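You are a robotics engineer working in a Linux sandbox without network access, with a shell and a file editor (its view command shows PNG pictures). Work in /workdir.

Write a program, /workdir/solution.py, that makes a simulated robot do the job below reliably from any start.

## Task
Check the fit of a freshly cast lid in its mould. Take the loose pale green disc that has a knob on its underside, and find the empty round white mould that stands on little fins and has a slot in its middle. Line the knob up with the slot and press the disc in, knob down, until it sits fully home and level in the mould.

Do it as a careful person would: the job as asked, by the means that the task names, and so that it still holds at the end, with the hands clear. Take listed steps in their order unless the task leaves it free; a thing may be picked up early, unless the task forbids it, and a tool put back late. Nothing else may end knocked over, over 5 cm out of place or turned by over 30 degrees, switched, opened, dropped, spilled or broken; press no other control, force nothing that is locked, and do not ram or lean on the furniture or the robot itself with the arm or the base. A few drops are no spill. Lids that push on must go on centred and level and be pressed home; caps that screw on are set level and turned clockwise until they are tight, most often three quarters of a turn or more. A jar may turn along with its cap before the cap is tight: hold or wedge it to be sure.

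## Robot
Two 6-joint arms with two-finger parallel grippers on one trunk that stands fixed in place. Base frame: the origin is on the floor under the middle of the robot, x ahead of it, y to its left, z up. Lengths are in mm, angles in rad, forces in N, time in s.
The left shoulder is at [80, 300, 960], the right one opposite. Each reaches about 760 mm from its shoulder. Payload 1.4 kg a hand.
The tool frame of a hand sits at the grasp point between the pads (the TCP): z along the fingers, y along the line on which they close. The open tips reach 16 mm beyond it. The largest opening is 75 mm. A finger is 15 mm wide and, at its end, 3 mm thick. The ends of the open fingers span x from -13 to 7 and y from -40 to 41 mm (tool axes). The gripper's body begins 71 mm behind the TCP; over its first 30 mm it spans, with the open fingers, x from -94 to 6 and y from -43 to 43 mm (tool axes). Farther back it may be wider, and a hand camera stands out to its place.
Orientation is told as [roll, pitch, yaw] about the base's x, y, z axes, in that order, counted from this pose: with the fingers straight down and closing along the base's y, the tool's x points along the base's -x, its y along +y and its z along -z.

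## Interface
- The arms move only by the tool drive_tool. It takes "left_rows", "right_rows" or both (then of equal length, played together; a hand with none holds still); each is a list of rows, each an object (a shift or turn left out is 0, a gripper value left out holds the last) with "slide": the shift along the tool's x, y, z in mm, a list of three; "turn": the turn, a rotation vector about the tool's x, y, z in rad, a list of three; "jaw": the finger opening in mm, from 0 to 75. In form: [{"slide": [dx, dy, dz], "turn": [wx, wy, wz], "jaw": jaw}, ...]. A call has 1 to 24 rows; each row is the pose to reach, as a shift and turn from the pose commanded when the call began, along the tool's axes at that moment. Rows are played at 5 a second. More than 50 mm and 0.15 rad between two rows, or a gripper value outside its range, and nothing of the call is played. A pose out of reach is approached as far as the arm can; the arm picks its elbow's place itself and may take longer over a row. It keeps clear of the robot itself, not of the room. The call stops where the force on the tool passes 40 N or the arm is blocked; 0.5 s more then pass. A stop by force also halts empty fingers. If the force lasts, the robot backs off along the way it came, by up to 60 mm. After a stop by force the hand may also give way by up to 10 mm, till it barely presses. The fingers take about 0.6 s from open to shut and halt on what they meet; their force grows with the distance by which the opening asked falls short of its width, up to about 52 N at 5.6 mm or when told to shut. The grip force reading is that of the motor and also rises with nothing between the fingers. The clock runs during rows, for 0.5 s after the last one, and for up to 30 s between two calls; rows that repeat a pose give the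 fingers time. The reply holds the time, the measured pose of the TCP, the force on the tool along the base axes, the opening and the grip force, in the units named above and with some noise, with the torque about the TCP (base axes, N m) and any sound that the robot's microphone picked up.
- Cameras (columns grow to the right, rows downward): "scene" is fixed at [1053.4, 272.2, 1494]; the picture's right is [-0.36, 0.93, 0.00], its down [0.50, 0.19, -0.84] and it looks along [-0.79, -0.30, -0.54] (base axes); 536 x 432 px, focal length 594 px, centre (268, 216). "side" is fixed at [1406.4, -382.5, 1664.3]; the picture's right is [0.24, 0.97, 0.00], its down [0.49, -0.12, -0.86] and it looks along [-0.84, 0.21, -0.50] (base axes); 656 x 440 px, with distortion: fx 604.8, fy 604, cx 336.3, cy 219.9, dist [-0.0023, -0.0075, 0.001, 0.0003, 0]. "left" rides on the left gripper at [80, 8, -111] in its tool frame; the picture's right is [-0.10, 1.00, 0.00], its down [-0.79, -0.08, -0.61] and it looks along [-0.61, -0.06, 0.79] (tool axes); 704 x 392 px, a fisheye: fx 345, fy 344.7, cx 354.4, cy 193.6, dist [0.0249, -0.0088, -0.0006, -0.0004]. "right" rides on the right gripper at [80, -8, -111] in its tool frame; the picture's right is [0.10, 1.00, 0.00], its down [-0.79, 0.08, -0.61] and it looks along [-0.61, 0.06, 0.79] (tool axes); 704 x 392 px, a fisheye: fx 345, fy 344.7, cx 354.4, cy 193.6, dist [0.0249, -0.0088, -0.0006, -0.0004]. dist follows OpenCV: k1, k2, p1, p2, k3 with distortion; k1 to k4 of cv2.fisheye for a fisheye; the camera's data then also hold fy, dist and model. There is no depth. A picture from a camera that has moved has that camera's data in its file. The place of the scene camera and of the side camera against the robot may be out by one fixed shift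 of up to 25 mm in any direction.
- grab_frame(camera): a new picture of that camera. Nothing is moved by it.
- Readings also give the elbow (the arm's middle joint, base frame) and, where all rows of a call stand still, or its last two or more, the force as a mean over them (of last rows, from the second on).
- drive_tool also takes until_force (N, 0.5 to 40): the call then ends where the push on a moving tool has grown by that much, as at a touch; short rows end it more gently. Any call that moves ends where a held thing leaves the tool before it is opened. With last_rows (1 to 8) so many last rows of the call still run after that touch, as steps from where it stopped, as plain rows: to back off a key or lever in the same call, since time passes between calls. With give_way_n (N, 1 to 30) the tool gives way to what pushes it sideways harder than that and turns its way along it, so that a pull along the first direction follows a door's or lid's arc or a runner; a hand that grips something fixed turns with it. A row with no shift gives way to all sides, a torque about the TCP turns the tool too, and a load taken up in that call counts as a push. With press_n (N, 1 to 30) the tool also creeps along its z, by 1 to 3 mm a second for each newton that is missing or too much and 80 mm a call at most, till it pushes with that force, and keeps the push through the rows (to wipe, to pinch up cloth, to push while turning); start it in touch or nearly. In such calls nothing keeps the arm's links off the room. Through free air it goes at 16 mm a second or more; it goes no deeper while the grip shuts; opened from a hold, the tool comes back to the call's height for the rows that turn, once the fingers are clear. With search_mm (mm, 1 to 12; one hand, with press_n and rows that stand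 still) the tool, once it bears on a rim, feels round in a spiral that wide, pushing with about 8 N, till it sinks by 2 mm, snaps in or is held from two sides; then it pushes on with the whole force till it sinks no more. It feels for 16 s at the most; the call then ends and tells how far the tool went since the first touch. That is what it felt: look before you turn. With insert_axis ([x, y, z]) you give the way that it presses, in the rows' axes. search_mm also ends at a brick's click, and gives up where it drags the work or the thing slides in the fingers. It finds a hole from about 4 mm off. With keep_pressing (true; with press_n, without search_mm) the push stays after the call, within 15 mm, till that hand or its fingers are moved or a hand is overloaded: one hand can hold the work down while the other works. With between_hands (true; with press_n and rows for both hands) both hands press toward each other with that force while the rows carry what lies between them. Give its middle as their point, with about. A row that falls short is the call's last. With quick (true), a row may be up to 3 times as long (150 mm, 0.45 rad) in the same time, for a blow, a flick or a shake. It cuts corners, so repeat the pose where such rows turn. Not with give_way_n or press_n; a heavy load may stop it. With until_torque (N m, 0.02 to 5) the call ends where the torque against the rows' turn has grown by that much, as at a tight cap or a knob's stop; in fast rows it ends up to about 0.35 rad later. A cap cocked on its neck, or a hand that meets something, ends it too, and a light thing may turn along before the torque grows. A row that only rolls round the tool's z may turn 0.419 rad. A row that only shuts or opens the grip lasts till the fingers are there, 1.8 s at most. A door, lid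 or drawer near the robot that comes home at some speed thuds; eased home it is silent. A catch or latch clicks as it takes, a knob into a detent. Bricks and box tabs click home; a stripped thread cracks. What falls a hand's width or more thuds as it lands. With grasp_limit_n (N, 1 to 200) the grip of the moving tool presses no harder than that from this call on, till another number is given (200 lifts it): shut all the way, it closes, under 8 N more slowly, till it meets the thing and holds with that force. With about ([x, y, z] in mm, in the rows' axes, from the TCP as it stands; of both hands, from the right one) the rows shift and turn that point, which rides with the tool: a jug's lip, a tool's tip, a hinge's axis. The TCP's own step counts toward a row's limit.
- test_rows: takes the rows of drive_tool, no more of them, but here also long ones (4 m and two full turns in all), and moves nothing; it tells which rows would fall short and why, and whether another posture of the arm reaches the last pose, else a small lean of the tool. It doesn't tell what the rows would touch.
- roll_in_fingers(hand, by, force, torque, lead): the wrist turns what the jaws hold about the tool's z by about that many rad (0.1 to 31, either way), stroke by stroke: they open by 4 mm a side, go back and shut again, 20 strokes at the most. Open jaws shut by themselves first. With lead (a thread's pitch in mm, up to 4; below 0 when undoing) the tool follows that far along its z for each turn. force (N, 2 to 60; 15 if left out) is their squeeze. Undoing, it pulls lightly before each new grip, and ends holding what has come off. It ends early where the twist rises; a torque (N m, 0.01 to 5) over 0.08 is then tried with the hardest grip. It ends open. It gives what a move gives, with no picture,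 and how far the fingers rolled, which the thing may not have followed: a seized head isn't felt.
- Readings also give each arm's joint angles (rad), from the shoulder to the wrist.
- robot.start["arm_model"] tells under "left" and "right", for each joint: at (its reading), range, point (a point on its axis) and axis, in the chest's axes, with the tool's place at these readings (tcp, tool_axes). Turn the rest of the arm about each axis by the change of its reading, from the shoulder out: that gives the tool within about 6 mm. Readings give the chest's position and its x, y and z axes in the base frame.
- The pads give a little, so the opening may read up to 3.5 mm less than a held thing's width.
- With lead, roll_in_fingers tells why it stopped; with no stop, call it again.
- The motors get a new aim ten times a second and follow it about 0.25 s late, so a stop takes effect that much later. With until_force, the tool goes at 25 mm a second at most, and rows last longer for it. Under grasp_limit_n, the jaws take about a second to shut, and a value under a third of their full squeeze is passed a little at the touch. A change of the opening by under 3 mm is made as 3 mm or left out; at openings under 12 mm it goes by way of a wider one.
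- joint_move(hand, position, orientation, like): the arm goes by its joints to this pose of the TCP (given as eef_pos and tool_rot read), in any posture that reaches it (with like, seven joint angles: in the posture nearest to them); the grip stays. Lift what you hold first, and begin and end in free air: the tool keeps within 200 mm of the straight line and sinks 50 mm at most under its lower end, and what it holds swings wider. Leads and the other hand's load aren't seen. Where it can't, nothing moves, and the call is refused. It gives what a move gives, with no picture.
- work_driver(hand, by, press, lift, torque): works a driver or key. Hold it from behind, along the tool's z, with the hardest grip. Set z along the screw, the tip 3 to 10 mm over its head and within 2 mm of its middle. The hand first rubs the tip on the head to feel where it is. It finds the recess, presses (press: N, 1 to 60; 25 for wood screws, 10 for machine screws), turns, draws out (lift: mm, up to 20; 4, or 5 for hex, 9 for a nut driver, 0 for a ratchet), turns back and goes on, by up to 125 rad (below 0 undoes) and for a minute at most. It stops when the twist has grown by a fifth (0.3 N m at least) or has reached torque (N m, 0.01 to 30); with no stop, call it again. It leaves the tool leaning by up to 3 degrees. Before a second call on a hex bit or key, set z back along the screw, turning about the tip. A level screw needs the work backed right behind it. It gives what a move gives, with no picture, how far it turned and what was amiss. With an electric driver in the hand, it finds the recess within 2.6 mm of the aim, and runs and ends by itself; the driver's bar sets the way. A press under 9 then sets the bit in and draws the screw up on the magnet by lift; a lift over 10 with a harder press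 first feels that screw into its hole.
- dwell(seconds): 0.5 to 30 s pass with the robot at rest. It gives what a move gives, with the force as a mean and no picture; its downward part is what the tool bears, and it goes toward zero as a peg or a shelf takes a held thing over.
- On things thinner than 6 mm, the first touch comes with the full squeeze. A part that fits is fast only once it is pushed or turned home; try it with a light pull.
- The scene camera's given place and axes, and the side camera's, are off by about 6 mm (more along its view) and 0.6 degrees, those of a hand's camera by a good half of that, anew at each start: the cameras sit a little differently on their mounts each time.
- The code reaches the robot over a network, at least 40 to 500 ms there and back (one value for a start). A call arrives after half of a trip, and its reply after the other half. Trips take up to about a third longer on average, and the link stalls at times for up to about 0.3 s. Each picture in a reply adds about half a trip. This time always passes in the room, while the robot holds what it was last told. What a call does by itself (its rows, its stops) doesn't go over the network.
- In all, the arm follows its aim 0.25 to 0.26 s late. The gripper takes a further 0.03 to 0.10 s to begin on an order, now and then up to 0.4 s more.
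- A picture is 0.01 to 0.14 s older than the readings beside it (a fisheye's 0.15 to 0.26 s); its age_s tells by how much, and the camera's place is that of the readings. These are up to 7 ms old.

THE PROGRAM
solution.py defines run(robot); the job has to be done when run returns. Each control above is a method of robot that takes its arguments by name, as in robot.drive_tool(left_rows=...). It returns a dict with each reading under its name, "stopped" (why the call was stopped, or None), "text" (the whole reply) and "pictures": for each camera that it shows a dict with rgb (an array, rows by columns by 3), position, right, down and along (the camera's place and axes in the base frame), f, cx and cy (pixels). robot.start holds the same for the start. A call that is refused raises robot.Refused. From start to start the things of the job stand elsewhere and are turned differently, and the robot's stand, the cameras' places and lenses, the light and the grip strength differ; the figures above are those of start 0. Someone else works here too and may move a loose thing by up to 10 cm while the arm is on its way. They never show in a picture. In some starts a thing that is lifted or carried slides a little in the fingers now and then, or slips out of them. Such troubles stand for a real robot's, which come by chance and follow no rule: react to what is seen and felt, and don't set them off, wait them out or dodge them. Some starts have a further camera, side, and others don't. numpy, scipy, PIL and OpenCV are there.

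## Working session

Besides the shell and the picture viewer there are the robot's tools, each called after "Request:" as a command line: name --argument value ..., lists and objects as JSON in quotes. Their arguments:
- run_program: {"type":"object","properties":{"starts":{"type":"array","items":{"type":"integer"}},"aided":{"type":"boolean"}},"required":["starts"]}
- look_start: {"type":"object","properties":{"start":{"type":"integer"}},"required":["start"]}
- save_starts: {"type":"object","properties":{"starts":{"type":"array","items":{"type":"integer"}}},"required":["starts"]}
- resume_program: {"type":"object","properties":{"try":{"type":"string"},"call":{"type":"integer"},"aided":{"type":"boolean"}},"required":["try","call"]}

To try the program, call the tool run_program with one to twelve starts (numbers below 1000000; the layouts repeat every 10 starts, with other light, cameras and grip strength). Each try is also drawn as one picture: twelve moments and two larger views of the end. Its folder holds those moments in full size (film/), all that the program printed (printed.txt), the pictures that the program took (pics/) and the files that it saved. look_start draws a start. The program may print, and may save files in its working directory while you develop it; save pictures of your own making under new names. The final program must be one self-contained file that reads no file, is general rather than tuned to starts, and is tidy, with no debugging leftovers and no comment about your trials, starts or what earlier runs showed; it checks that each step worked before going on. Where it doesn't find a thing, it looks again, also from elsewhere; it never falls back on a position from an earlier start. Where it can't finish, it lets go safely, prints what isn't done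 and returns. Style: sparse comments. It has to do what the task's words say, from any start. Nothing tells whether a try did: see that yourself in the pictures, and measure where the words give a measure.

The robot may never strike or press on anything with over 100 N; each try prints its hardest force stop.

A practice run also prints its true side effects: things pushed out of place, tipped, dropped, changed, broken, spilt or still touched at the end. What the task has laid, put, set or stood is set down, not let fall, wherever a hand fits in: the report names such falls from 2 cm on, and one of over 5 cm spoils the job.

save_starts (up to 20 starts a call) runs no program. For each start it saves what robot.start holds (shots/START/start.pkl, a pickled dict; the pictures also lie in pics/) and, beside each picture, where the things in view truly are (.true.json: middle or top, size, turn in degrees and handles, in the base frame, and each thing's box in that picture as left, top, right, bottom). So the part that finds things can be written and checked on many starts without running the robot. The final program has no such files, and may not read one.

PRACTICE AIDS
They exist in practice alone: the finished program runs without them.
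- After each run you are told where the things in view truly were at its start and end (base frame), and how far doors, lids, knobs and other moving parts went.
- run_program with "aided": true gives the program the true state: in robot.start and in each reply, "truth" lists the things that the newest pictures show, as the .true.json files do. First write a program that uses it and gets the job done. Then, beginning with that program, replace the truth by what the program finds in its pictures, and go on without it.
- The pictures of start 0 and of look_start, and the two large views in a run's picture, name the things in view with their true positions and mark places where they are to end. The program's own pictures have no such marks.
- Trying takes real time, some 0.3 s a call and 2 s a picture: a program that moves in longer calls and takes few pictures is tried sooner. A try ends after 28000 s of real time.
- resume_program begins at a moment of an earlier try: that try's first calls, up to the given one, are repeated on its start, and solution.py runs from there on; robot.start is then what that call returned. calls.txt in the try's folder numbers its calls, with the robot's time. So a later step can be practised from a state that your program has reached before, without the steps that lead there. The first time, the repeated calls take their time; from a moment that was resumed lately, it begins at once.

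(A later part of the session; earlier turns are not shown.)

Request:
run_program --starts '[60,61,62,63,64,65,66,67,68,69]' --aided true

```text
start 60: the program ran to its end; ended at 131 s after 61 calls; force stops 0; side effects: none; picture: runs/018_start60/film.png
truly, at the start (base frame, mm): knobbed disc casting middle [475.0, -160.0, 913.0], turned 179.0 degrees; mould knob small top [546.0, 5.0, 930.0], turned 124.0 degrees; ink pad middle [649.0, 305.0, 907.0], turned -90.0 degrees; mould drawer middle [553.0, 190.0, 775.0], slid to 0.0 (shut 0.0, open 360.0); thank-you card middle [655.0, 175.0, 900.0], turned -96.0 degrees; small finned lid mould middle [546.0, 5.0, 917.0], turned 124.0 degrees; finishing drawer middle [553.0, -390.0, 775.0], slid to 0.0 (shut 0.0, open 360.0); gift box lid middle [675.0, 460.0, 910.0], turned -87.0 degrees; ink pad lid middle [722.0, 305.0, 903.0], turned to 180.0 degrees (shut 0.0, open 180.0)
truly, at the end (base frame, mm): knobbed disc casting middle [546.0, 5.0, 922.0], turned 123.0 degrees; mould knob small top [546.0, 5.0, 930.0], turned 124.0 degrees; mould drawer middle [553.0, 190.0, 775.0], slid to 0.0 (shut 0.0, open 360.0); ink pad middle [649.0, 305.0, 907.0], turned -90.0 degrees; finishing drawer middle [553.0, -390.0, 775.0], slid to 0.0 (shut 0.0, open 360.0); small finned lid mould middle [546.0, 5.0, 917.0], turned 124.0 degrees; thank-you card middle [655.0, 175.0, 900.0], turned -96.0 degrees
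truly, parts that move: mould drawer slides from 0 (shut) to 360 (open) mm: 0 at the start, 0 to 0 on the way, 0 at the end; finishing drawer slides from 0 (shut) to 360 (open) mm: 0 at the start, 0 to 0 on the way, 0 at the end; ink pad lid turns from 0 (shut) to 180 (open) degrees: 180 at the start, 180 to 180 on the way, 180 at the end; large candle wick turns from -85 (shut) to 68 (open) degrees: 0 at the start, 0 to 0 on the way, 0 at the end; first pin of the small stand slides from -10 (shut) to 15 (open) mm: 0 at the start, 0 to 0 on the way, 0 at the end
The disc sits home and level in the mould.

start 61: the program ran to its end; ended at 252 s after 102 calls; force stops 0; side effects: none; picture: runs/018_start61/film.png
truly, at the start (base frame, mm): knobbed disc casting middle [636.0, -148.0, 913.0], turned -138.0 degrees; mould knob small top [552.0, 138.0, 930.0], turned 171.0 degrees; small finned lid mould middle [552.0, 138.0, 917.0], turned 171.0 degrees; mould drawer middle [553.0, 290.0, 775.0], slid to 0.0 (shut 0.0, open 360.0); thank-you card middle [655.0, 275.0, 900.0], turned -96.0 degrees; ink pad middle [649.0, 405.0, 907.0], turned -90.0 degrees; vibrator switch middle [625.0, -570.0, 929.0], turned to -0.0 degrees (shut 0.0, open 50.0); vibration dial middle [627.0, -622.0, 934.0], turned to 0.0 degrees (shut 0.0, open 120.0); finishing drawer middle [553.0, -290.0, 775.0], slid to 0.0 (shut 0.0, open 360.0); ink pad lid middle [722.0, 405.0, 903.0], turned to 180.0 degrees (shut 0.0, open 180.0)
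truly, at the end (base frame, mm): knobbed disc casting middle [552.0, 138.0, 922.0], turned -8.0 degrees; mould knob small top [552.0, 138.0, 930.0], turned 171.0 degrees; small finned lid mould middle [552.0, 138.0, 917.0], turned 171.0 degrees; mould drawer middle [553.0, 290.0, 775.0], slid to 0.0 (shut 0.0, open 360.0); finishing drawer middle [553.0, -290.0, 775.0], slid to 0.0 (shut 0.0, open 360.0); thank-you card middle [655.0, 275.0, 900.0], turned -96.0 degrees; ink pad middle [649.0, 405.0, 907.0], turned -90.0 degrees
truly, parts that move: mould drawer slides from 0 (shut) to 360 (open) mm: 0 at the start, 0 to 0 on the way, 0 at the end; vibrator switch turns from 0 (shut) to 50 (open) degrees: -0 at the start, -0 to -0 on the way, -0 at the end; vibration dial turns from 0 (shut) to 120 (open) degrees: 0 at the start, 0 to 0 on the way, 0 at the end; finishing drawer slides from 0 (shut) to 360 (open) mm: 0 at the start, 0 to 0 on the way, 0 at the end; ink pad lid turns from 0 (shut) to 180 (open) degrees: 180 at the start, 180 to 180 on the way, 180 at the end; first pin of the small stand slides from -10 (shut) to 15 (open) mm: 0 at the start, 0 to 0 on the way, 0 at the end; vibrating plate slides from -2 (shut) to 5 (open) mm: 0 at the start, 0 to 0 on the way, 0 at the end; small candle wick turns from -85 (shut) to 68 (open) degrees: 0 at the start, 0 to 0 on the way, 0 at the end
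The disc sits home and level in the mould.

start 62: the program ran to its end; ended at 159 s after 70 calls; force stops 0; side effects: none; picture: runs/018_start62/film.png
truly, at the start (base frame, mm): knobbed disc casting middle [587.0, -129.0, 913.0], turned -143.0 degrees; mould knob small top [583.0, 43.0, 930.0], turned -64.0 degrees; vibrator switch middle [625.0, -570.0, 929.0], turned to -0.0 degrees (shut 0.0, open 50.0); ink pad middle [649.0, 405.0, 907.0], turned -90.0 degrees; vibration dial middle [627.0, -622.0, 934.0], turned to 0.0 degrees (shut 0.0, open 120.0); mould drawer middle [553.0, 290.0, 775.0], slid to 0.0 (shut 0.0, open 360.0)
truly, at the end (base frame, mm): knobbed disc casting middle [583.0, 43.0, 922.0], turned -65.0 degrees; mould knob small top [583.0, 43.0, 930.0], turned -64.0 degrees; mould drawer middle [553.0, 290.0, 775.0], slid to 0.0 (shut 0.0, open 360.0); finishing drawer middle [553.0, -290.0, 775.0], slid to 0.0 (shut 0.0, open 360.0); thank-you card middle [655.0, 275.0, 900.0], turned -96.0 degrees; ink pad middle [649.0, 405.0, 907.0], turned -90.0 degrees; small finned lid mould middle [583.0, 43.0, 917.0], turned -64.0 degrees
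truly, parts that move: vibrator switch turns from 0 (shut) to 50 (open) degrees: -0 at the start, -0 to -0 on the way, -0 at the end; vibration dial turns from 0 (shut) to 120 (open) degrees: 0 at the start, 0 to 0 on the way, 0 at the end; mould drawer slides from 0 (shut) to 360 (open) mm: 0 at the start, 0 to 0 on the way, 0 at the end; finishing drawer slides from 0 (shut) to 360 (open) mm: 0 at the start, 0 to 0 on the way, 0 at the end; ink pad lid turns from 0 (shut) to 180 (open) degrees: 180 at the start, 180 to 180 on the way, 180 at the end; large candle wick turns from -85 (shut) to 68 (open) degrees: 0 at the start, 0 to 0 on the way, 0 at the end
The disc sits home and level in the mould.

start 63: the program ran to its end; ended at 1724 s after 612 calls; force stops 0; side effects: none; picture: runs/018_start63/film.png
truly, at the start (base frame, mm): knobbed disc casting middle [561.0, -104.0, 913.0], turned -34.0 degrees; mould knob small top [677.0, 41.0, 930.0], turned -175.0 degrees; finishing drawer middle [703.0, -390.0, 775.0], slid to 0.0 (shut 0.0, open 360.0); mould drawer middle [703.0, 190.0, 775.0], slid to 0.0 (shut 0.0, open 360.0); small finned lid mould middle [677.0, 41.0, 917.0], turned -175.0 degrees; ink pad middle [799.0, 305.0, 907.0], turned -90.0 degrees; thank-you card middle [805.0, 175.0, 900.0], turned -96.0 degrees
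truly, at the end (base frame, mm): knobbed disc casting middle [671.0, 45.0, 922.0], turned -2.0 degrees; mould knob small top [672.0, 44.0, 930.0], turned 179.0 degrees
truly, parts that move: finishing drawer slides from 0 (shut) to 360 (open) mm: 0 at the start, 0 to 0 on the way, 0 at the end; mould drawer slides from 0 (shut) to 360 (open) mm: 0 at the start, 0 to 0 on the way, 0 at the end; ink pad lid turns from 0 (shut) to 180 (open) degrees: 180 at the start, 180 to 180 on the way, 180 at the end; small stand spiral plate turns from -25 (shut) to 40 (open) degrees: 0 at the start, 0 to 0 on the way, 0 at the end; small candle wick turns from -85 (shut) to 68 (open) degrees: 0 at the start, 0 to 0 on the way, 0 at the end; large candle wick turns from -85 (shut) to 68 (open) degrees: 0 at the start, 0 to 0 on the way, 0 at the end; fourth pin of the small stand slides from -10 (shut) to 15 (open) mm: 0 at the start, 0 to 0 on the way, 0 at the end; kitchen scale tare button slides from 0 (shut) to 2 (open) mm: -0 at the start, -0 to -0 on the way, -0 at the end
Setback: the mould has moved
Setback: the disc isn't to be seen
Setback: the disc isn't to be seen
Setback: the disc isn't to be seen
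Setback: the disc isn't to be seen
Setback: the disc isn't to be seen
Not done: the disc isn't seated in the mould.

start 64: the program ran to its end; ended at 272 s after 120 calls; force stops 0; side effects: none; picture: runs/018_start64/film.png
truly, at the start (base frame, mm): knobbed disc casting middle [544.0, -61.0, 913.0], turned -62.0 degrees; mould knob small top [593.0, 141.0, 930.0], turned -90.0 degrees; small finned lid mould middle [593.0, 141.0, 917.0], turned -90.0 degrees; mould drawer middle [553.0, 290.0, 775.0], slid to 0.0 (shut 0.0, open 360.0); thank-you card middle [655.0, 275.0, 900.0], turned -96.0 degrees; ink pad middle [649.0, 405.0, 907.0], turned -90.0 degrees; vibrator switch middle [625.0, -570.0, 929.0], turned to -0.0 degrees (shut 0.0, open 50.0); vibration dial middle [627.0, -622.0, 934.0], turned to 0.0 degrees (shut 0.0, open 120.0); finishing drawer middle [553.0, -290.0, 775.0], slid to 0.0 (shut 0.0, open 360.0); ink pad lid middle [722.0, 405.0, 903.0], turned to 180.0 degrees (shut 0.0, open 180.0)
truly, at the end (base frame, mm): knobbed disc casting middle [593.0, 141.0, 922.0], turned 89.0 degrees; mould knob small top [593.0, 141.0, 930.0], turned -90.0 degrees; finishing drawer middle [553.0, -290.0, 775.0], slid to 0.0 (shut 0.0, open 360.0); small finned lid mould middle [593.0, 141.0, 917.0], turned -90.0 degrees; mould drawer middle [553.0, 290.0, 775.0], slid to 0.0 (shut 0.0, open 360.0); thank-you card middle [655.0, 275.0, 900.0], turned -96.0 degrees; ink pad middle [649.0, 405.0, 907.0], turned -90.0 degrees
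truly, parts that move: mould drawer slides from 0 (shut) to 360 (open) mm: 0 at the start, 0 to 0 on the way, 0 at the end; vibrator switch turns from 0 (shut) to 50 (open) degrees: -0 at the start, -0 to -0 on the way, -0 at the end; vibration dial turns from 0 (shut) to 120 (open) degrees: 0 at the start, 0 to 0 on the way, 0 at the end; finishing drawer slides from 0 (shut) to 360 (open) mm: 0 at the start, 0 to 0 on the way, 0 at the end; ink pad lid turns from 0 (shut) to 180 (open) degrees: 180 at the start, 180 to 180 on the way, 180 at the end; first pin of the small stand slides from -10 (shut) to 15 (open) mm: 0 at the start, 0 to 0 on the way, 0 at the end; small candle wick turns from -85 (shut) to 68 (open) degrees: 0 at the start, 0 to 0 on the way, 0 at the end; large candle wick turns from -85 (shut) to 68 (open) degrees: 0 at the start, 0 to 0 on the way, 0 at the end
Setback: the disc has moved
The disc sits home and level in the mould.

start 65: the program ran to its end; ended at 349 s after 140 calls; force stops 0; side effects: none; picture: runs/018_start65/film.png
truly, at the start (base frame, mm): knobbed disc casting middle [559.0, -280.0, 913.0], turned 172.0 degrees; mould knob small top [582.0, 148.0, 930.0], turned -22.0 degrees; small finned lid mould middle [582.0, 148.0, 917.0], turned -22.0 degrees; finishing drawer middle [603.0, -340.0, 775.0], slid to 0.0 (shut 0.0, open 360.0); mould drawer middle [603.0, 240.0, 775.0], slid to 0.0 (shut 0.0, open 360.0); ink pad middle [699.0, 355.0, 907.0], turned -90.0 degrees; thank-you card middle [705.0, 225.0, 900.0], turned -96.0 degrees
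truly, at the end (base frame, mm): knobbed disc casting middle [582.0, 147.0, 922.0], turned 157.0 degrees; mould knob small top [582.0, 148.0, 930.0], turned -22.0 degrees; small finned lid mould middle [582.0, 148.0, 917.0], turned -22.0 degrees; finishing drawer middle [603.0, -340.0, 775.0], slid to 0.0 (shut 0.0, open 360.0); mould drawer middle [603.0, 240.0, 775.0], slid to 0.0 (shut 0.0, open 360.0)
truly, parts that move: finishing drawer slides from 0 (shut) to 360 (open) mm: 0 at the start, 0 to 0 on the way, 0 at the end; mould drawer slides from 0 (shut) to 360 (open) mm: 0 at the start, 0 to 0 on the way, 0 at the end; ink pad lid turns from 0 (shut) to 180 (open) degrees: 180 at the start, 180 to 180 on the way, 180 at the end; vibrator switch turns from 0 (shut) to 50 (open) degrees: -0 at the start, -0 to -0 on the way, -0 at the end; vibrating plate slides from -2 (shut) to 5 (open) mm: 0 at the start, 0 to 0 on the way, 0 at the end; vibration dial turns from 0 (shut) to 120 (open) degrees: 0 at the start, 0 to 0 on the way, 0 at the end; small candle wick turns from -85 (shut) to 68 (open) degrees: 0 at the start, 0 to 0 on the way, 0 at the end; large candle wick turns from -85 (shut) to 68 (open) degrees: 0 at the start, 0 to 0 on the way, 0 at the end
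The disc sits home and level in the mould.

start 66: the program ran to its end; ended at 207 s after 86 calls; force stops 0; side effects: none; picture: runs/018_start66/film.png
truly, at the start (base frame, mm): knobbed disc casting middle [498.0, -103.0, 913.0], turned -79.0 degrees; mould knob small top [598.0, 243.0, 930.0], turned -132.0 degrees; small finned lid mould middle [598.0, 243.0, 917.0], turned -132.0 degrees; mould drawer middle [603.0, 390.0, 775.0], slid to 0.0 (shut 0.0, open 360.0); finishing drawer middle [603.0, -190.0, 775.0], slid to 0.0 (shut 0.0, open 360.0); thank-you card middle [705.0, 375.0, 900.0], turned -96.0 degrees; vibrator switch middle [675.0, -470.0, 929.0], turned to -0.0 degrees (shut 0.0, open 50.0); vibration dial middle [677.0, -522.0, 934.0], turned to 0.0 degrees (shut 0.0, open 120.0); ink pad middle [699.0, 505.0, 907.0], turned -90.0 degrees
truly, at the end (base frame, mm): knobbed disc casting middle [598.0, 243.0, 922.0], turned -132.0 degrees; mould knob small top [598.0, 243.0, 930.0], turned -132.0 degrees; small finned lid mould middle [598.0, 243.0, 917.0], turned -132.0 degrees; finishing drawer middle [603.0, -190.0, 775.0], slid to 0.0 (shut 0.0, open 360.0); mould drawer middle [603.0, 390.0, 775.0], slid to 0.0 (shut 0.0, open 360.0); vibrator switch middle [675.0, -470.0, 929.0], turned to -0.0 degrees (shut 0.0, open 50.0)
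truly, parts that move: mould drawer slides from 0 (shut) to 360 (open) mm: 0 at the start, 0 to 0 on the way, 0 at the end; finishing drawer slides from 0 (shut) to 360 (open) mm: 0 at the start, 0 to 0 on the way, 0 at the end; vibrator switch turns from 0 (shut) to 50 (open) degrees: -0 at the start, -0 to -0 on the way, -0 at the end; vibration dial turns from 0 (shut) to 120 (open) degrees: 0 at the start, 0 to 0 on the way, 0 at the end; ink pad lid turns from 0 (shut) to 180 (open) degrees: 180 at the start, 180 to 180 on the way, 180 at the end; small candle wick turns from -85 (shut) to 68 (open) degrees: 0 at the start, 0 to 0 on the way, 0 at the end; fourth pin of the small stand slides from -10 (shut) to 15 (open) mm: 0 at the start, 0 to 0 on the way, 0 at the end
The disc sits home and level in the mould.

start 67: the program ran to its end; ended at 140 s after 66 calls; force stops 0; side effects: none; picture: runs/018_start67/film.png
truly, at the start (base frame, mm): knobbed disc casting middle [604.0, -153.0, 913.0], turned -155.0 degrees; mould knob small top [604.0, 35.0, 930.0], turned 145.0 degrees; finishing drawer middle [603.0, -340.0, 775.0], slid to 0.0 (shut 0.0, open 360.0); mould drawer middle [603.0, 240.0, 775.0], slid to 0.0 (shut 0.0, open 360.0); ink pad middle [699.0, 355.0, 907.0], turned -90.0 degrees; small finned lid mould middle [604.0, 35.0, 917.0], turned 145.0 degrees; thank-you card middle [705.0, 225.0, 900.0], turned -96.0 degrees
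truly, at the end (base frame, mm): knobbed disc casting middle [603.0, 35.0, 922.0], turned 147.0 degrees; mould knob small top [604.0, 35.0, 930.0], turned 145.0 degrees; finishing drawer middle [603.0, -340.0, 775.0], slid to 0.0 (shut 0.0, open 360.0); mould drawer middle [603.0, 240.0, 775.0], slid to 0.0 (shut 0.0, open 360.0); small finned lid mould middle [604.0, 35.0, 917.0], turned 145.0 degrees
truly, parts that move: finishing drawer slides from 0 (shut) to 360 (open) mm: 0 at the start, 0 to 0 on the way, 0 at the end; mould drawer slides from 0 (shut) to 360 (open) mm: 0 at the start, 0 to 0 on the way, 0 at the end; ink pad lid turns from 0 (shut) to 180 (open) degrees: 180 at the start, 180 to 180 on the way, 180 at the end; fourth pin of the small stand slides from -10 (shut) to 15 (open) mm: 0 at the start, 0 to 0 on the way, 0 at the end; first pin of the small stand slides from -10 (shut) to 15 (open) mm: 0 at the start, 0 to 0 on the way, 0 at the end; vibrator switch turns from 0 (shut) to 50 (open) degrees: -0 at the start, -0 to -0 on the way, -0 at the end
The disc sits home and level in the mould.

start 68: the program ran to its end; ended at 203 s after 95 calls; force stops 0; side effects: none; picture: runs/018_start68/film.png
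truly, at the start (base frame, mm): knobbed disc casting middle [481.0, -140.0, 913.0], turned 106.0 degrees; mould knob small top [444.0, 51.0, 930.0], turned 73.0 degrees; small finned lid mould middle [444.0, 51.0, 917.0], turned 73.0 degrees; mould drawer middle [553.0, 240.0, 775.0], slid to 0.0 (shut 0.0, open 360.0); ink pad middle [649.0, 355.0, 907.0], turned -90.0 degrees; thank-you card middle [655.0, 225.0, 900.0], turned -96.0 degrees; ink pad lid middle [722.0, 355.0, 903.0], turned to 180.0 degrees (shut 0.0, open 180.0); finishing drawer middle [553.0, -340.0, 775.0], slid to 0.0 (shut 0.0, open 360.0); gift box lid middle [675.0, 510.0, 910.0], turned -87.0 degrees; vibrator switch middle [625.0, -620.0, 929.0], turned to -0.0 degrees (shut 0.0, open 50.0)
truly, at the end (base frame, mm): knobbed disc casting middle [444.0, 51.0, 922.0], turned 72.0 degrees; mould knob small top [444.0, 51.0, 930.0], turned 73.0 degrees; small finned lid mould middle [444.0, 51.0, 917.0], turned 73.0 degrees; mould drawer middle [553.0, 240.0, 775.0], slid to 0.0 (shut 0.0, open 360.0); finishing drawer middle [553.0, -340.0, 775.0], slid to 0.0 (shut 0.0, open 360.0); ink pad middle [649.0, 355.0, 907.0], turned -90.0 degrees; thank-you card middle [655.0, 225.0, 900.0], turned -96.0 degrees
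truly, parts that move: mould drawer slides from 0 (shut) to 360 (open) mm: 0 at the start, 0 to 0 on the way, 0 at the end; ink pad lid turns from 0 (shut) to 180 (open) degrees: 180 at the start, 180 to 180 on the way, 180 at the end; finishing drawer slides from 0 (shut) to 360 (open) mm: 0 at the start, 0 to 0 on the way, 0 at the end; vibrator switch turns from 0 (shut) to 50 (open) degrees: -0 at the start, -0 to -0 on the way, -0 at the end; vibrating plate slides from -2 (shut) to 5 (open) mm: 0 at the start, 0 to 0 on the way, 0 at the end; first pin of the small stand slides from -10 (shut) to 15 (open) mm: 0 at the start, 0 to 0 on the way, 0 at the end
The disc sits home and level in the mould.

start 69: the program ran to its end; ended at 260 s after 112 calls; force stops 0; side effects: none; picture: runs/018_start69/film.png
truly, at the start (base frame, mm): knobbed disc casting middle [553.0, -107.0, 913.0], turned 77.0 degrees; mould knob small top [728.0, 65.0, 930.0], turned 82.0 degrees; finishing drawer middle [703.0, -390.0, 775.0], slid to 0.0 (shut 0.0, open 360.0); mould drawer middle [703.0, 190.0, 775.0], slid to 0.0 (shut 0.0, open 360.0); ink pad middle [799.0, 305.0, 907.0], turned -90.0 degrees; small finned lid mould middle [728.0, 65.0, 917.0], turned 82.0 degrees; thank-you card middle [805.0, 175.0, 900.0], turned -96.0 degrees
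truly, at the end (base frame, mm): knobbed disc casting middle [723.0, 68.0, 922.0], turned 83.0 degrees; mould knob small top [723.0, 67.0, 930.0], turned 83.0 degrees
truly, parts that move: finishing drawer slides from 0 (shut) to 360 (open) mm: 0 at the start, 0 to 0 on the way, 0 at the end; mould drawer slides from 0 (shut) to 360 (open) mm: 0 at the start, 0 to 0 on the way, 0 at the end; ink pad lid turns from 0 (shut) to 180 (open) degrees: 180 at the start, 180 to 180 on the way, 180 at the end; small stand spiral plate turns from -25 (shut) to 40 (open) degrees: 0 at the start, 0 to 0 on the way, 0 at the end
The disc sits home and level in the mould.
```

```bash
cd /workdir && python3 ev.py 018; cat ov.py; grep -n -E "released|INSPECT|seated|returned|SETBACK|pressed|rubbed|support" runs/018_start63/notes.txt | head -40
```

```text
018_start60 62 rel 6 slid 0 side 50:rele(922,0) 56:rubb
018_start61 103 rel 6 slid 1 side 15:MOVED81/t34 46:stoo(913,0) 91:rele(922,0) 97:rubb
018_start62 71 rel 10 slid 0 side 59:rele(922,0) 65:rubb
018_start63 613 rel 9 slid 8 side 42:draw 82:SB[the mould has moved] 92:stoo(913,0) 134:rele(922,0) 140:rubb 147:MOVED44/t0 149:retu 247:SB[the disc isn't to be seen] 338:SB[the disc isn't to be seen] 436:SB[the disc isn't to be seen] 527:SB[the disc isn't to be seen] 611:SB[the disc isn't to be seen]
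018_start64 121 rel 13 slid 1 side 14:MOVED60/t34 35:SB[the disc has moved] 62:stoo(913,0) 109:rele(922,0) 115:rubb
018_start65 141 rel 6 slid 8 side 14:MOVED56/t34 49:stoo(913,0) 84:stoo(913,0) 128:rele(922,0) 136:rubb
018_start66 87 rel 13 slid 3 side 74:rele(922,0) 81:rubb
018_start67 67 rel 6 slid 1 side 55:rele(922,0) 61:rubb
018_start68 96 rel 8 slid 6 side 14:MOVED82/t34 47:stoo(913,0) 84:rele(922,0) 90:rubb
018_start69 113 rel 5 slid 0 side 40:draw 90:rele(922,0) 96:rubb 104:MOVED94/t0 107:retu
import sys,pickle,glob,re
exec(''.join(open('src/'+f).read() for f in ('a_geom.py','b_vision.py','c_world.py','d_sight.py')))
def load(run):
    return pickle.load(open(glob.glob(f'runs/{run}*')[0]+'/log.pkl','rb'))
def tile(L,N,i,z=2.4,size=(640,420),draw=True):
    pic=list(L[i-1][2]['pictures'].values())[0];v=View(pic)
    F=[n for n in N if n[0]==i and 'T' in n[2]]
    c=v.project(apply(F[-1][2]['T'],np.array([0,0,-5.]))) if F else np.array([352,150.])
    sg=-1 if v.fisheye else 1
    M=np.array([[sg*z,0,size[0]/2-sg*z*c[0]],[0,sg*z,size[1]/2-sg*z*c[1]]])
    im=cv2.warpAffine(np.asarray(pic['rgb']),M,size,flags=cv2.INTER_CUBIC)
    for n,col in zip(F if draw else [],[(255,0,0),(0,0,255),(255,160,0),(0,200,200)]):
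        uv=v.outline(globals()[n[2]['model']],n[2]['T'])[1]
        for p in uv@M[:,:2].T+M[:,2]: cv2.circle(im,(int(p[0]*16),int(p[1]*16)),14,col,-1,cv2.LINE_AA,4)
    cv2.putText(im,str(i),(4,18),0,.6,(255,0,255),2);return im
def sheet(ims,cols=3,out='v/a.png'):
    ims=ims+[ims[0]*0]*(-len(ims)%cols)
    cv2.imwrite(out,np.vstack([np.hstack(ims[i:i+cols]) for i in range(0,len(ims),cols)])[...,::-1])
if __name__=='__main__':
    L,N=load(sys.argv[1]);z=float(sys.argv[2])
    sheet([tile(L,N,int(a.strip('r')),z,draw='r' not in a) for a in sys.argv[3:]],3 if len(sys.argv)>7 else 2)
118:82 SETBACK the mould has moved TRUTH [629.0, 59.0, 953.0] 89.0 1 | [629.0, 60.0, 930.0] 92.0
213:134 released TRUTH [629.0, 60.0, 922.0] 90.0 0 | [629.0, 60.0, 930.0] 92.0
216:136 seated 0.33 0.67 [-0.57  0.27  0.09] 0.87 -12.91
217:136 INSPECT TRUTH [629.0, 60.0, 922.0] 90.0 0 | [629.0, 60.0, 930.0] 92.0
220:138 seated 0.35 0.65 [-0.21  0.11  0.04] 0.72 0.54
222:140 rubbed [-0.71  1.52 -0.54] [-1.5, 0.4, 3.4] TRUTH [629.0, 60.0, 922.0] 90.0 0 | [629.0, 60.0, 930.0] 92.0
223:141 pressed [0.63 1.84 1.25] TRUTH [629.0, 60.0, 922.0] 90.0 0 | [629.0, 60.0, 930.0] 92.0
227:144 seated 0.31 0.66 [-0.3   0.14 -0.01] 0.61 -25.30
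228:144 INSPECT TRUTH [629.0, 60.0, 922.0] 90.0 0 | [629.0, 60.0, 930.0] 92.0
234:149 returned TRUTH [671.0, 45.0, 922.0] 88.0 0 | [672.0, 44.0, 930.0] 89.0
237:151 seated 0.24 0.49 [ 0.4  -0.16 -0.08] 0.65 -62.51
240:153 seated 0.18 1.00 [-0.43 -0.01 11.84] 4.47 -18.96
243:156 INSPECT TRUTH [671.0, 45.0, 922.0] 88.0 0 | [672.0, 44.0, 930.0] 89.0
284:167 support (np.float64(0.4101866743362898), array([722.42, -23.32, 945.33]), 27.93808274127704) TRUTH [671.0, 45.0, 922.0] 88.0 0 | [672.0, 44.0, 930.0] 89.0
348:183 support (np.float64(0.2665390060901449), array([731.14,   1.36, 947.41]), 3.2298846977583016) TRUTH [671.0, 45.0, 922.0] 88.0 0 | [672.0, 44.0, 930.0] 89.0
389:194 support None TRUTH [671.0, 45.0, 922.0] 88.0 0 | [672.0, 44.0, 930.0] 89.0
430:205 support None TRUTH [671.0, 45.0, 922.0] 88.0 0 | [672.0, 44.0, 930.0] 89.0
534:232 support (np.float64(0.3426912399583725), array([740.44,   5.01, 955.42]), 29.515932430671256) TRUTH [671.0, 45.0, 922.0] 88.0 0 | [672.0, 44.0, 930.0] 89.0
575:243 support (np.float64(0.35343084669646707), array([728.85,  -5.24, 951.02]), 23.605762634008098) TRUTH [671.0, 45.0, 922.0] 88.0 0 | [672.0, 44.0, 930.0] 89.0
580:247 SETBACK the disc isn't to be seen TRUTH [671.0, 45.0, 922.0] 88.0 0 | [672.0, 44.0, 930.0] 89.0
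583:249 seated 0.26 0.65 [-0.1   0.04  0.11] 0.13 -99.44
588:254 seated 0.24 1.00 [ 1.85 -1.77 11.82] 4.53 -73.38
589:254 INSPECT TRUTH [671.0, 45.0, 922.0] 88.0 0 | [672.0, 44.0, 930.0] 89.0
636:265 support (np.float64(0.8067728305046369), array([772.75, -56.55, 930.35]), 30.017808603008383) TRUTH [671.0, 45.0, 922.0] 88.0 0 | [672.0, 44.0, 930.0] 89.0
700:281 support (np.float64(0.37753899561352994), array([738.52,  -7.42, 946.16]), 24.32183657142434) TRUTH [671.0, 45.0, 922.0] 88.0 0 | [672.0, 44.0, 930.0] 89.0
741:292 support (np.float64(0.3121183558095944), array([742.14,  -7.18, 940.4 ]), 3.5883704187169503) TRUTH [671.0, 45.0, 922.0] 88.0 0 | [672.0, 44.0, 930.0] 89.0
782:303 support (np.float64(0.281015873588633), array([738.08,   3.13, 947.37]), 2.5733419070434245) TRUTH [671.0, 45.0, 922.0] 88.0 0 | [672.0, 44.0, 930.0] 89.0
887:338 support (np.float64(0.33410856976067416), array([729.  ,   1.08, 949.3 ]), 23.363056777561255) TRUTH [671.0, 45.0, 922.0] 88.0 0 | [672.0, 44.0, 930.0] 89.0
888:338 SETBACK the disc isn't to be seen TRUTH [671.0, 45.0, 922.0] 88.0 0 | [672.0, 44.0, 930.0] 89.0
891:340 seated 0.22 0.67 [-0.89  0.39  0.3 ] 0.92 35.63
894:342 seated 0.20 1.00 [ 0.14  0.   10.72] 7.58 -35.45
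897:345 seated 0.26 1.00 [ 1.41 -1.36 12.61] 4.76 -73.38
898:345 INSPECT TRUTH [671.0, 45.0, 922.0] 88.0 0 | [672.0, 44.0, 930.0] 89.0
945:356 support (np.float64(0.30356493407821633), array([745.37, -12.  , 939.03]), 3.102627963184664) TRUTH [671.0, 45.0, 922.0] 88.0 0 | [672.0, 44.0, 930.0] 89.0
1008:372 support (np.float64(0.3649889641607148), array([731.77,   0.03, 946.75]), 26.22749687743566) TRUTH [671.0, 45.0, 922.0] 88.0 0 | [672.0, 44.0, 930.0] 89.0
1049:383 support (np.float64(0.532093328000603), array([732.56, -16.07, 945.7 ]), 24.914976791518818) TRUTH [671.0, 45.0, 922.0] 88.0 0 | [672.0, 44.0, 930.0] 89.0
1090:394 support (np.float64(0.132094101310923), array([713.53,   3.06, 932.48]), 2.5191969010770836) TRUTH [671.0, 45.0, 922.0] 88.0 0 | [672.0, 44.0, 930.0] 89.0
1206:425 support (np.float64(0.2969558772732826), array([729.7 ,  -5.38, 948.8 ]), 27.865728980155833) TRUTH [671.0, 45.0, 922.0] 88.0 0 | [672.0, 44.0, 930.0] 89.0
1247:436 support (np.float64(0.37413204308243353), array([723.24,  -0.92, 950.19]), 23.402016406802137) TRUTH [671.0, 45.0, 922.0] 88.0 0 | [672.0, 44.0, 930.0] 89.0
1248:436 SETBACK the disc isn't to be seen TRUTH [671.0, 45.0, 922.0] 88.0 0 | [672.0, 44.0, 930.0] 89.0
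```

```bash
cd /workdir && sed -n 205,245p runs/018_start63/notes.txt | cut -c1-170; python3 ov.py 018_start63 3 136r 144 151 151r 153 156r
```

```text
130 held 1 0.52 0.86 [-0.17 -0.22  0.01 -0.16 -0.03 -0.32]
130 mould_model score 0.37 seen 0.61 px 3.98 odd 0.37 [ 0.28  0.    0.1  -0.21 -0.04 -0.23]
130 REL tip [  0.02  -1.25 -13.04] [ 1.   -0.23 -1.08] TRUTH [629.0, 60.0, 935.0] 89.0 2 | [629.0, 60.0, 930.0] 92.0
131 moved left 1 [ -1.   6. -14.  18.   0.   1.] jaw 67.60
132 held 0.30 0.53 0.86 [0.22 0.19 0.02 0.06 0.02 0.  ]
132 mould_model score 0.39 seen 0.59 px 4.55 odd 0.27 [ 0.12  0.2  -0.14 -0.08  0.05 -0.24]
132 REL tip [  0.36  -0.78 -12.89] [ 0.91 -0.05 -1.18] TRUTH [629.0, 60.0, 935.0] 88.0 1 | [629.0, 60.0, 930.0] 92.0
134 moved left 8 [-1.  1.  0.  3.  1. -2.] jaw 75.20
134 released TRUTH [629.0, 60.0, 922.0] 90.0 0 | [629.0, 60.0, 930.0] 92.0
135 moved left 11 [  1.   8. -17.  12.  -3.   2.] jaw 75.20
136 mould_model score 0.38 seen 0.44 px 11.25 odd 2.09 [ 0.53 -1.32 -0.11 -0.74  0.14  0.83]
136 seated 0.33 0.67 [-0.57  0.27  0.09] 0.87 -12.91
136 INSPECT TRUTH [629.0, 60.0, 922.0] 90.0 0 | [629.0, 60.0, 930.0] 92.0
137 moved left 7 [-1. -6.  9.  0.  6.  1.] jaw 0.00
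138 mould_model score 0.34 seen 0.42 px 8.67 odd 1.08 [-0.55  0.54  1.31 -0.46 -0.12 -0.3 ]
138 seated 0.35 0.65 [-0.21  0.11  0.04] 0.72 0.54
139 moved left 6 [ -1.   5. -10.   7.  -2.  -3.] jaw 0.00
140 rubbed [-0.71  1.52 -0.54] [-1.5, 0.4, 3.4] TRUTH [629.0, 60.0, 922.0] 90.0 0 | [629.0, 60.0, 930.0] 92.0
141 pressed [0.63 1.84 1.25] TRUTH [629.0, 60.0, 922.0] 90.0 0 | [629.0, 60.0, 930.0] 92.0
142 moved left 4 [-0. -6.  9. -5.  1. -0.] jaw 0.00
143 moved left 9 [ 2. -9.  1.  0. -3. -1.] jaw 74.80
144 mould_model score 0.36 seen 0.44 px 10.60 odd 0.51 [-0.48  0.63  0.29 -0.16  0.29 -0.31]
144 seated 0.31 0.66 [-0.3   0.14 -0.01] 0.61 -25.30
144 INSPECT TRUTH [629.0, 60.0, 922.0] 90.0 0 | [629.0, 60.0, 930.0] 92.0
145 moved left 19 [-2.  7. -4.  4. -1.  1.] jaw 50.00
146 mould_model score 0.44 seen 0.29 px 10.23 odd 11.94 [ 0.95  4.53 -0.5  -0.61  0.93 -2.32]
147 moved left 4 [ 2.  3.  1. -1.  2.  0.] jaw 50.00
148 moved left 15 [ -1.  -2.  12. -26.  -0.   0.] jaw 50.00
149 moved left 4 [-2.  4. -6.  3.  0.  1.] jaw 50.00
149 returned TRUTH [671.0, 45.0, 922.0] 88.0 0 | [672.0, 44.0, 930.0] 89.0
150 moved left 8 [ -0.  -3.  11. -11.  -1.  -4.] jaw 74.80
151 mould_model score 0.40 seen 0.43 px 22.65 odd 1.35 [ 0.35  3.54  0.49 -0.31  0.19 -3.01]
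151 seated 0.24 0.49 [ 0.4  -0.16 -0.08] 0.65 -62.51
152 moved left 13 [-0.  6. -8. 10.  1.  2.] jaw 74.80
153 mould_model score 0.40 seen 0.45 px 10.87 odd 0.85 [ 1.36 -0.38  2.01  0.02 -0.14  0.51]
153 seated 0.18 1.00 [-0.43 -0.01 11.84] 4.47 -18.96
155 moved left 23 [  1.   1. -10.   6.  -5.  -2.] jaw 74.80
156 mould_model score 0.18 seen 1.00 px 13.48 odd 53.61 [17.78 -4.21 15.72 -3.37 -1.43 -1.28]
156 INSPECT TRUTH [671.0, 45.0, 922.0] 88.0 0 | [672.0, 44.0, 930.0] 89.0
157 moved left 13 [ 4. -1.  6.  3. -0. -1.] jaw 74.80
158 mould_model score 0.42 seen 0.40 px 10.95 odd 1.82 [ 0.46 -1.81 -4.02  0.65 -0.52  0.69]
```

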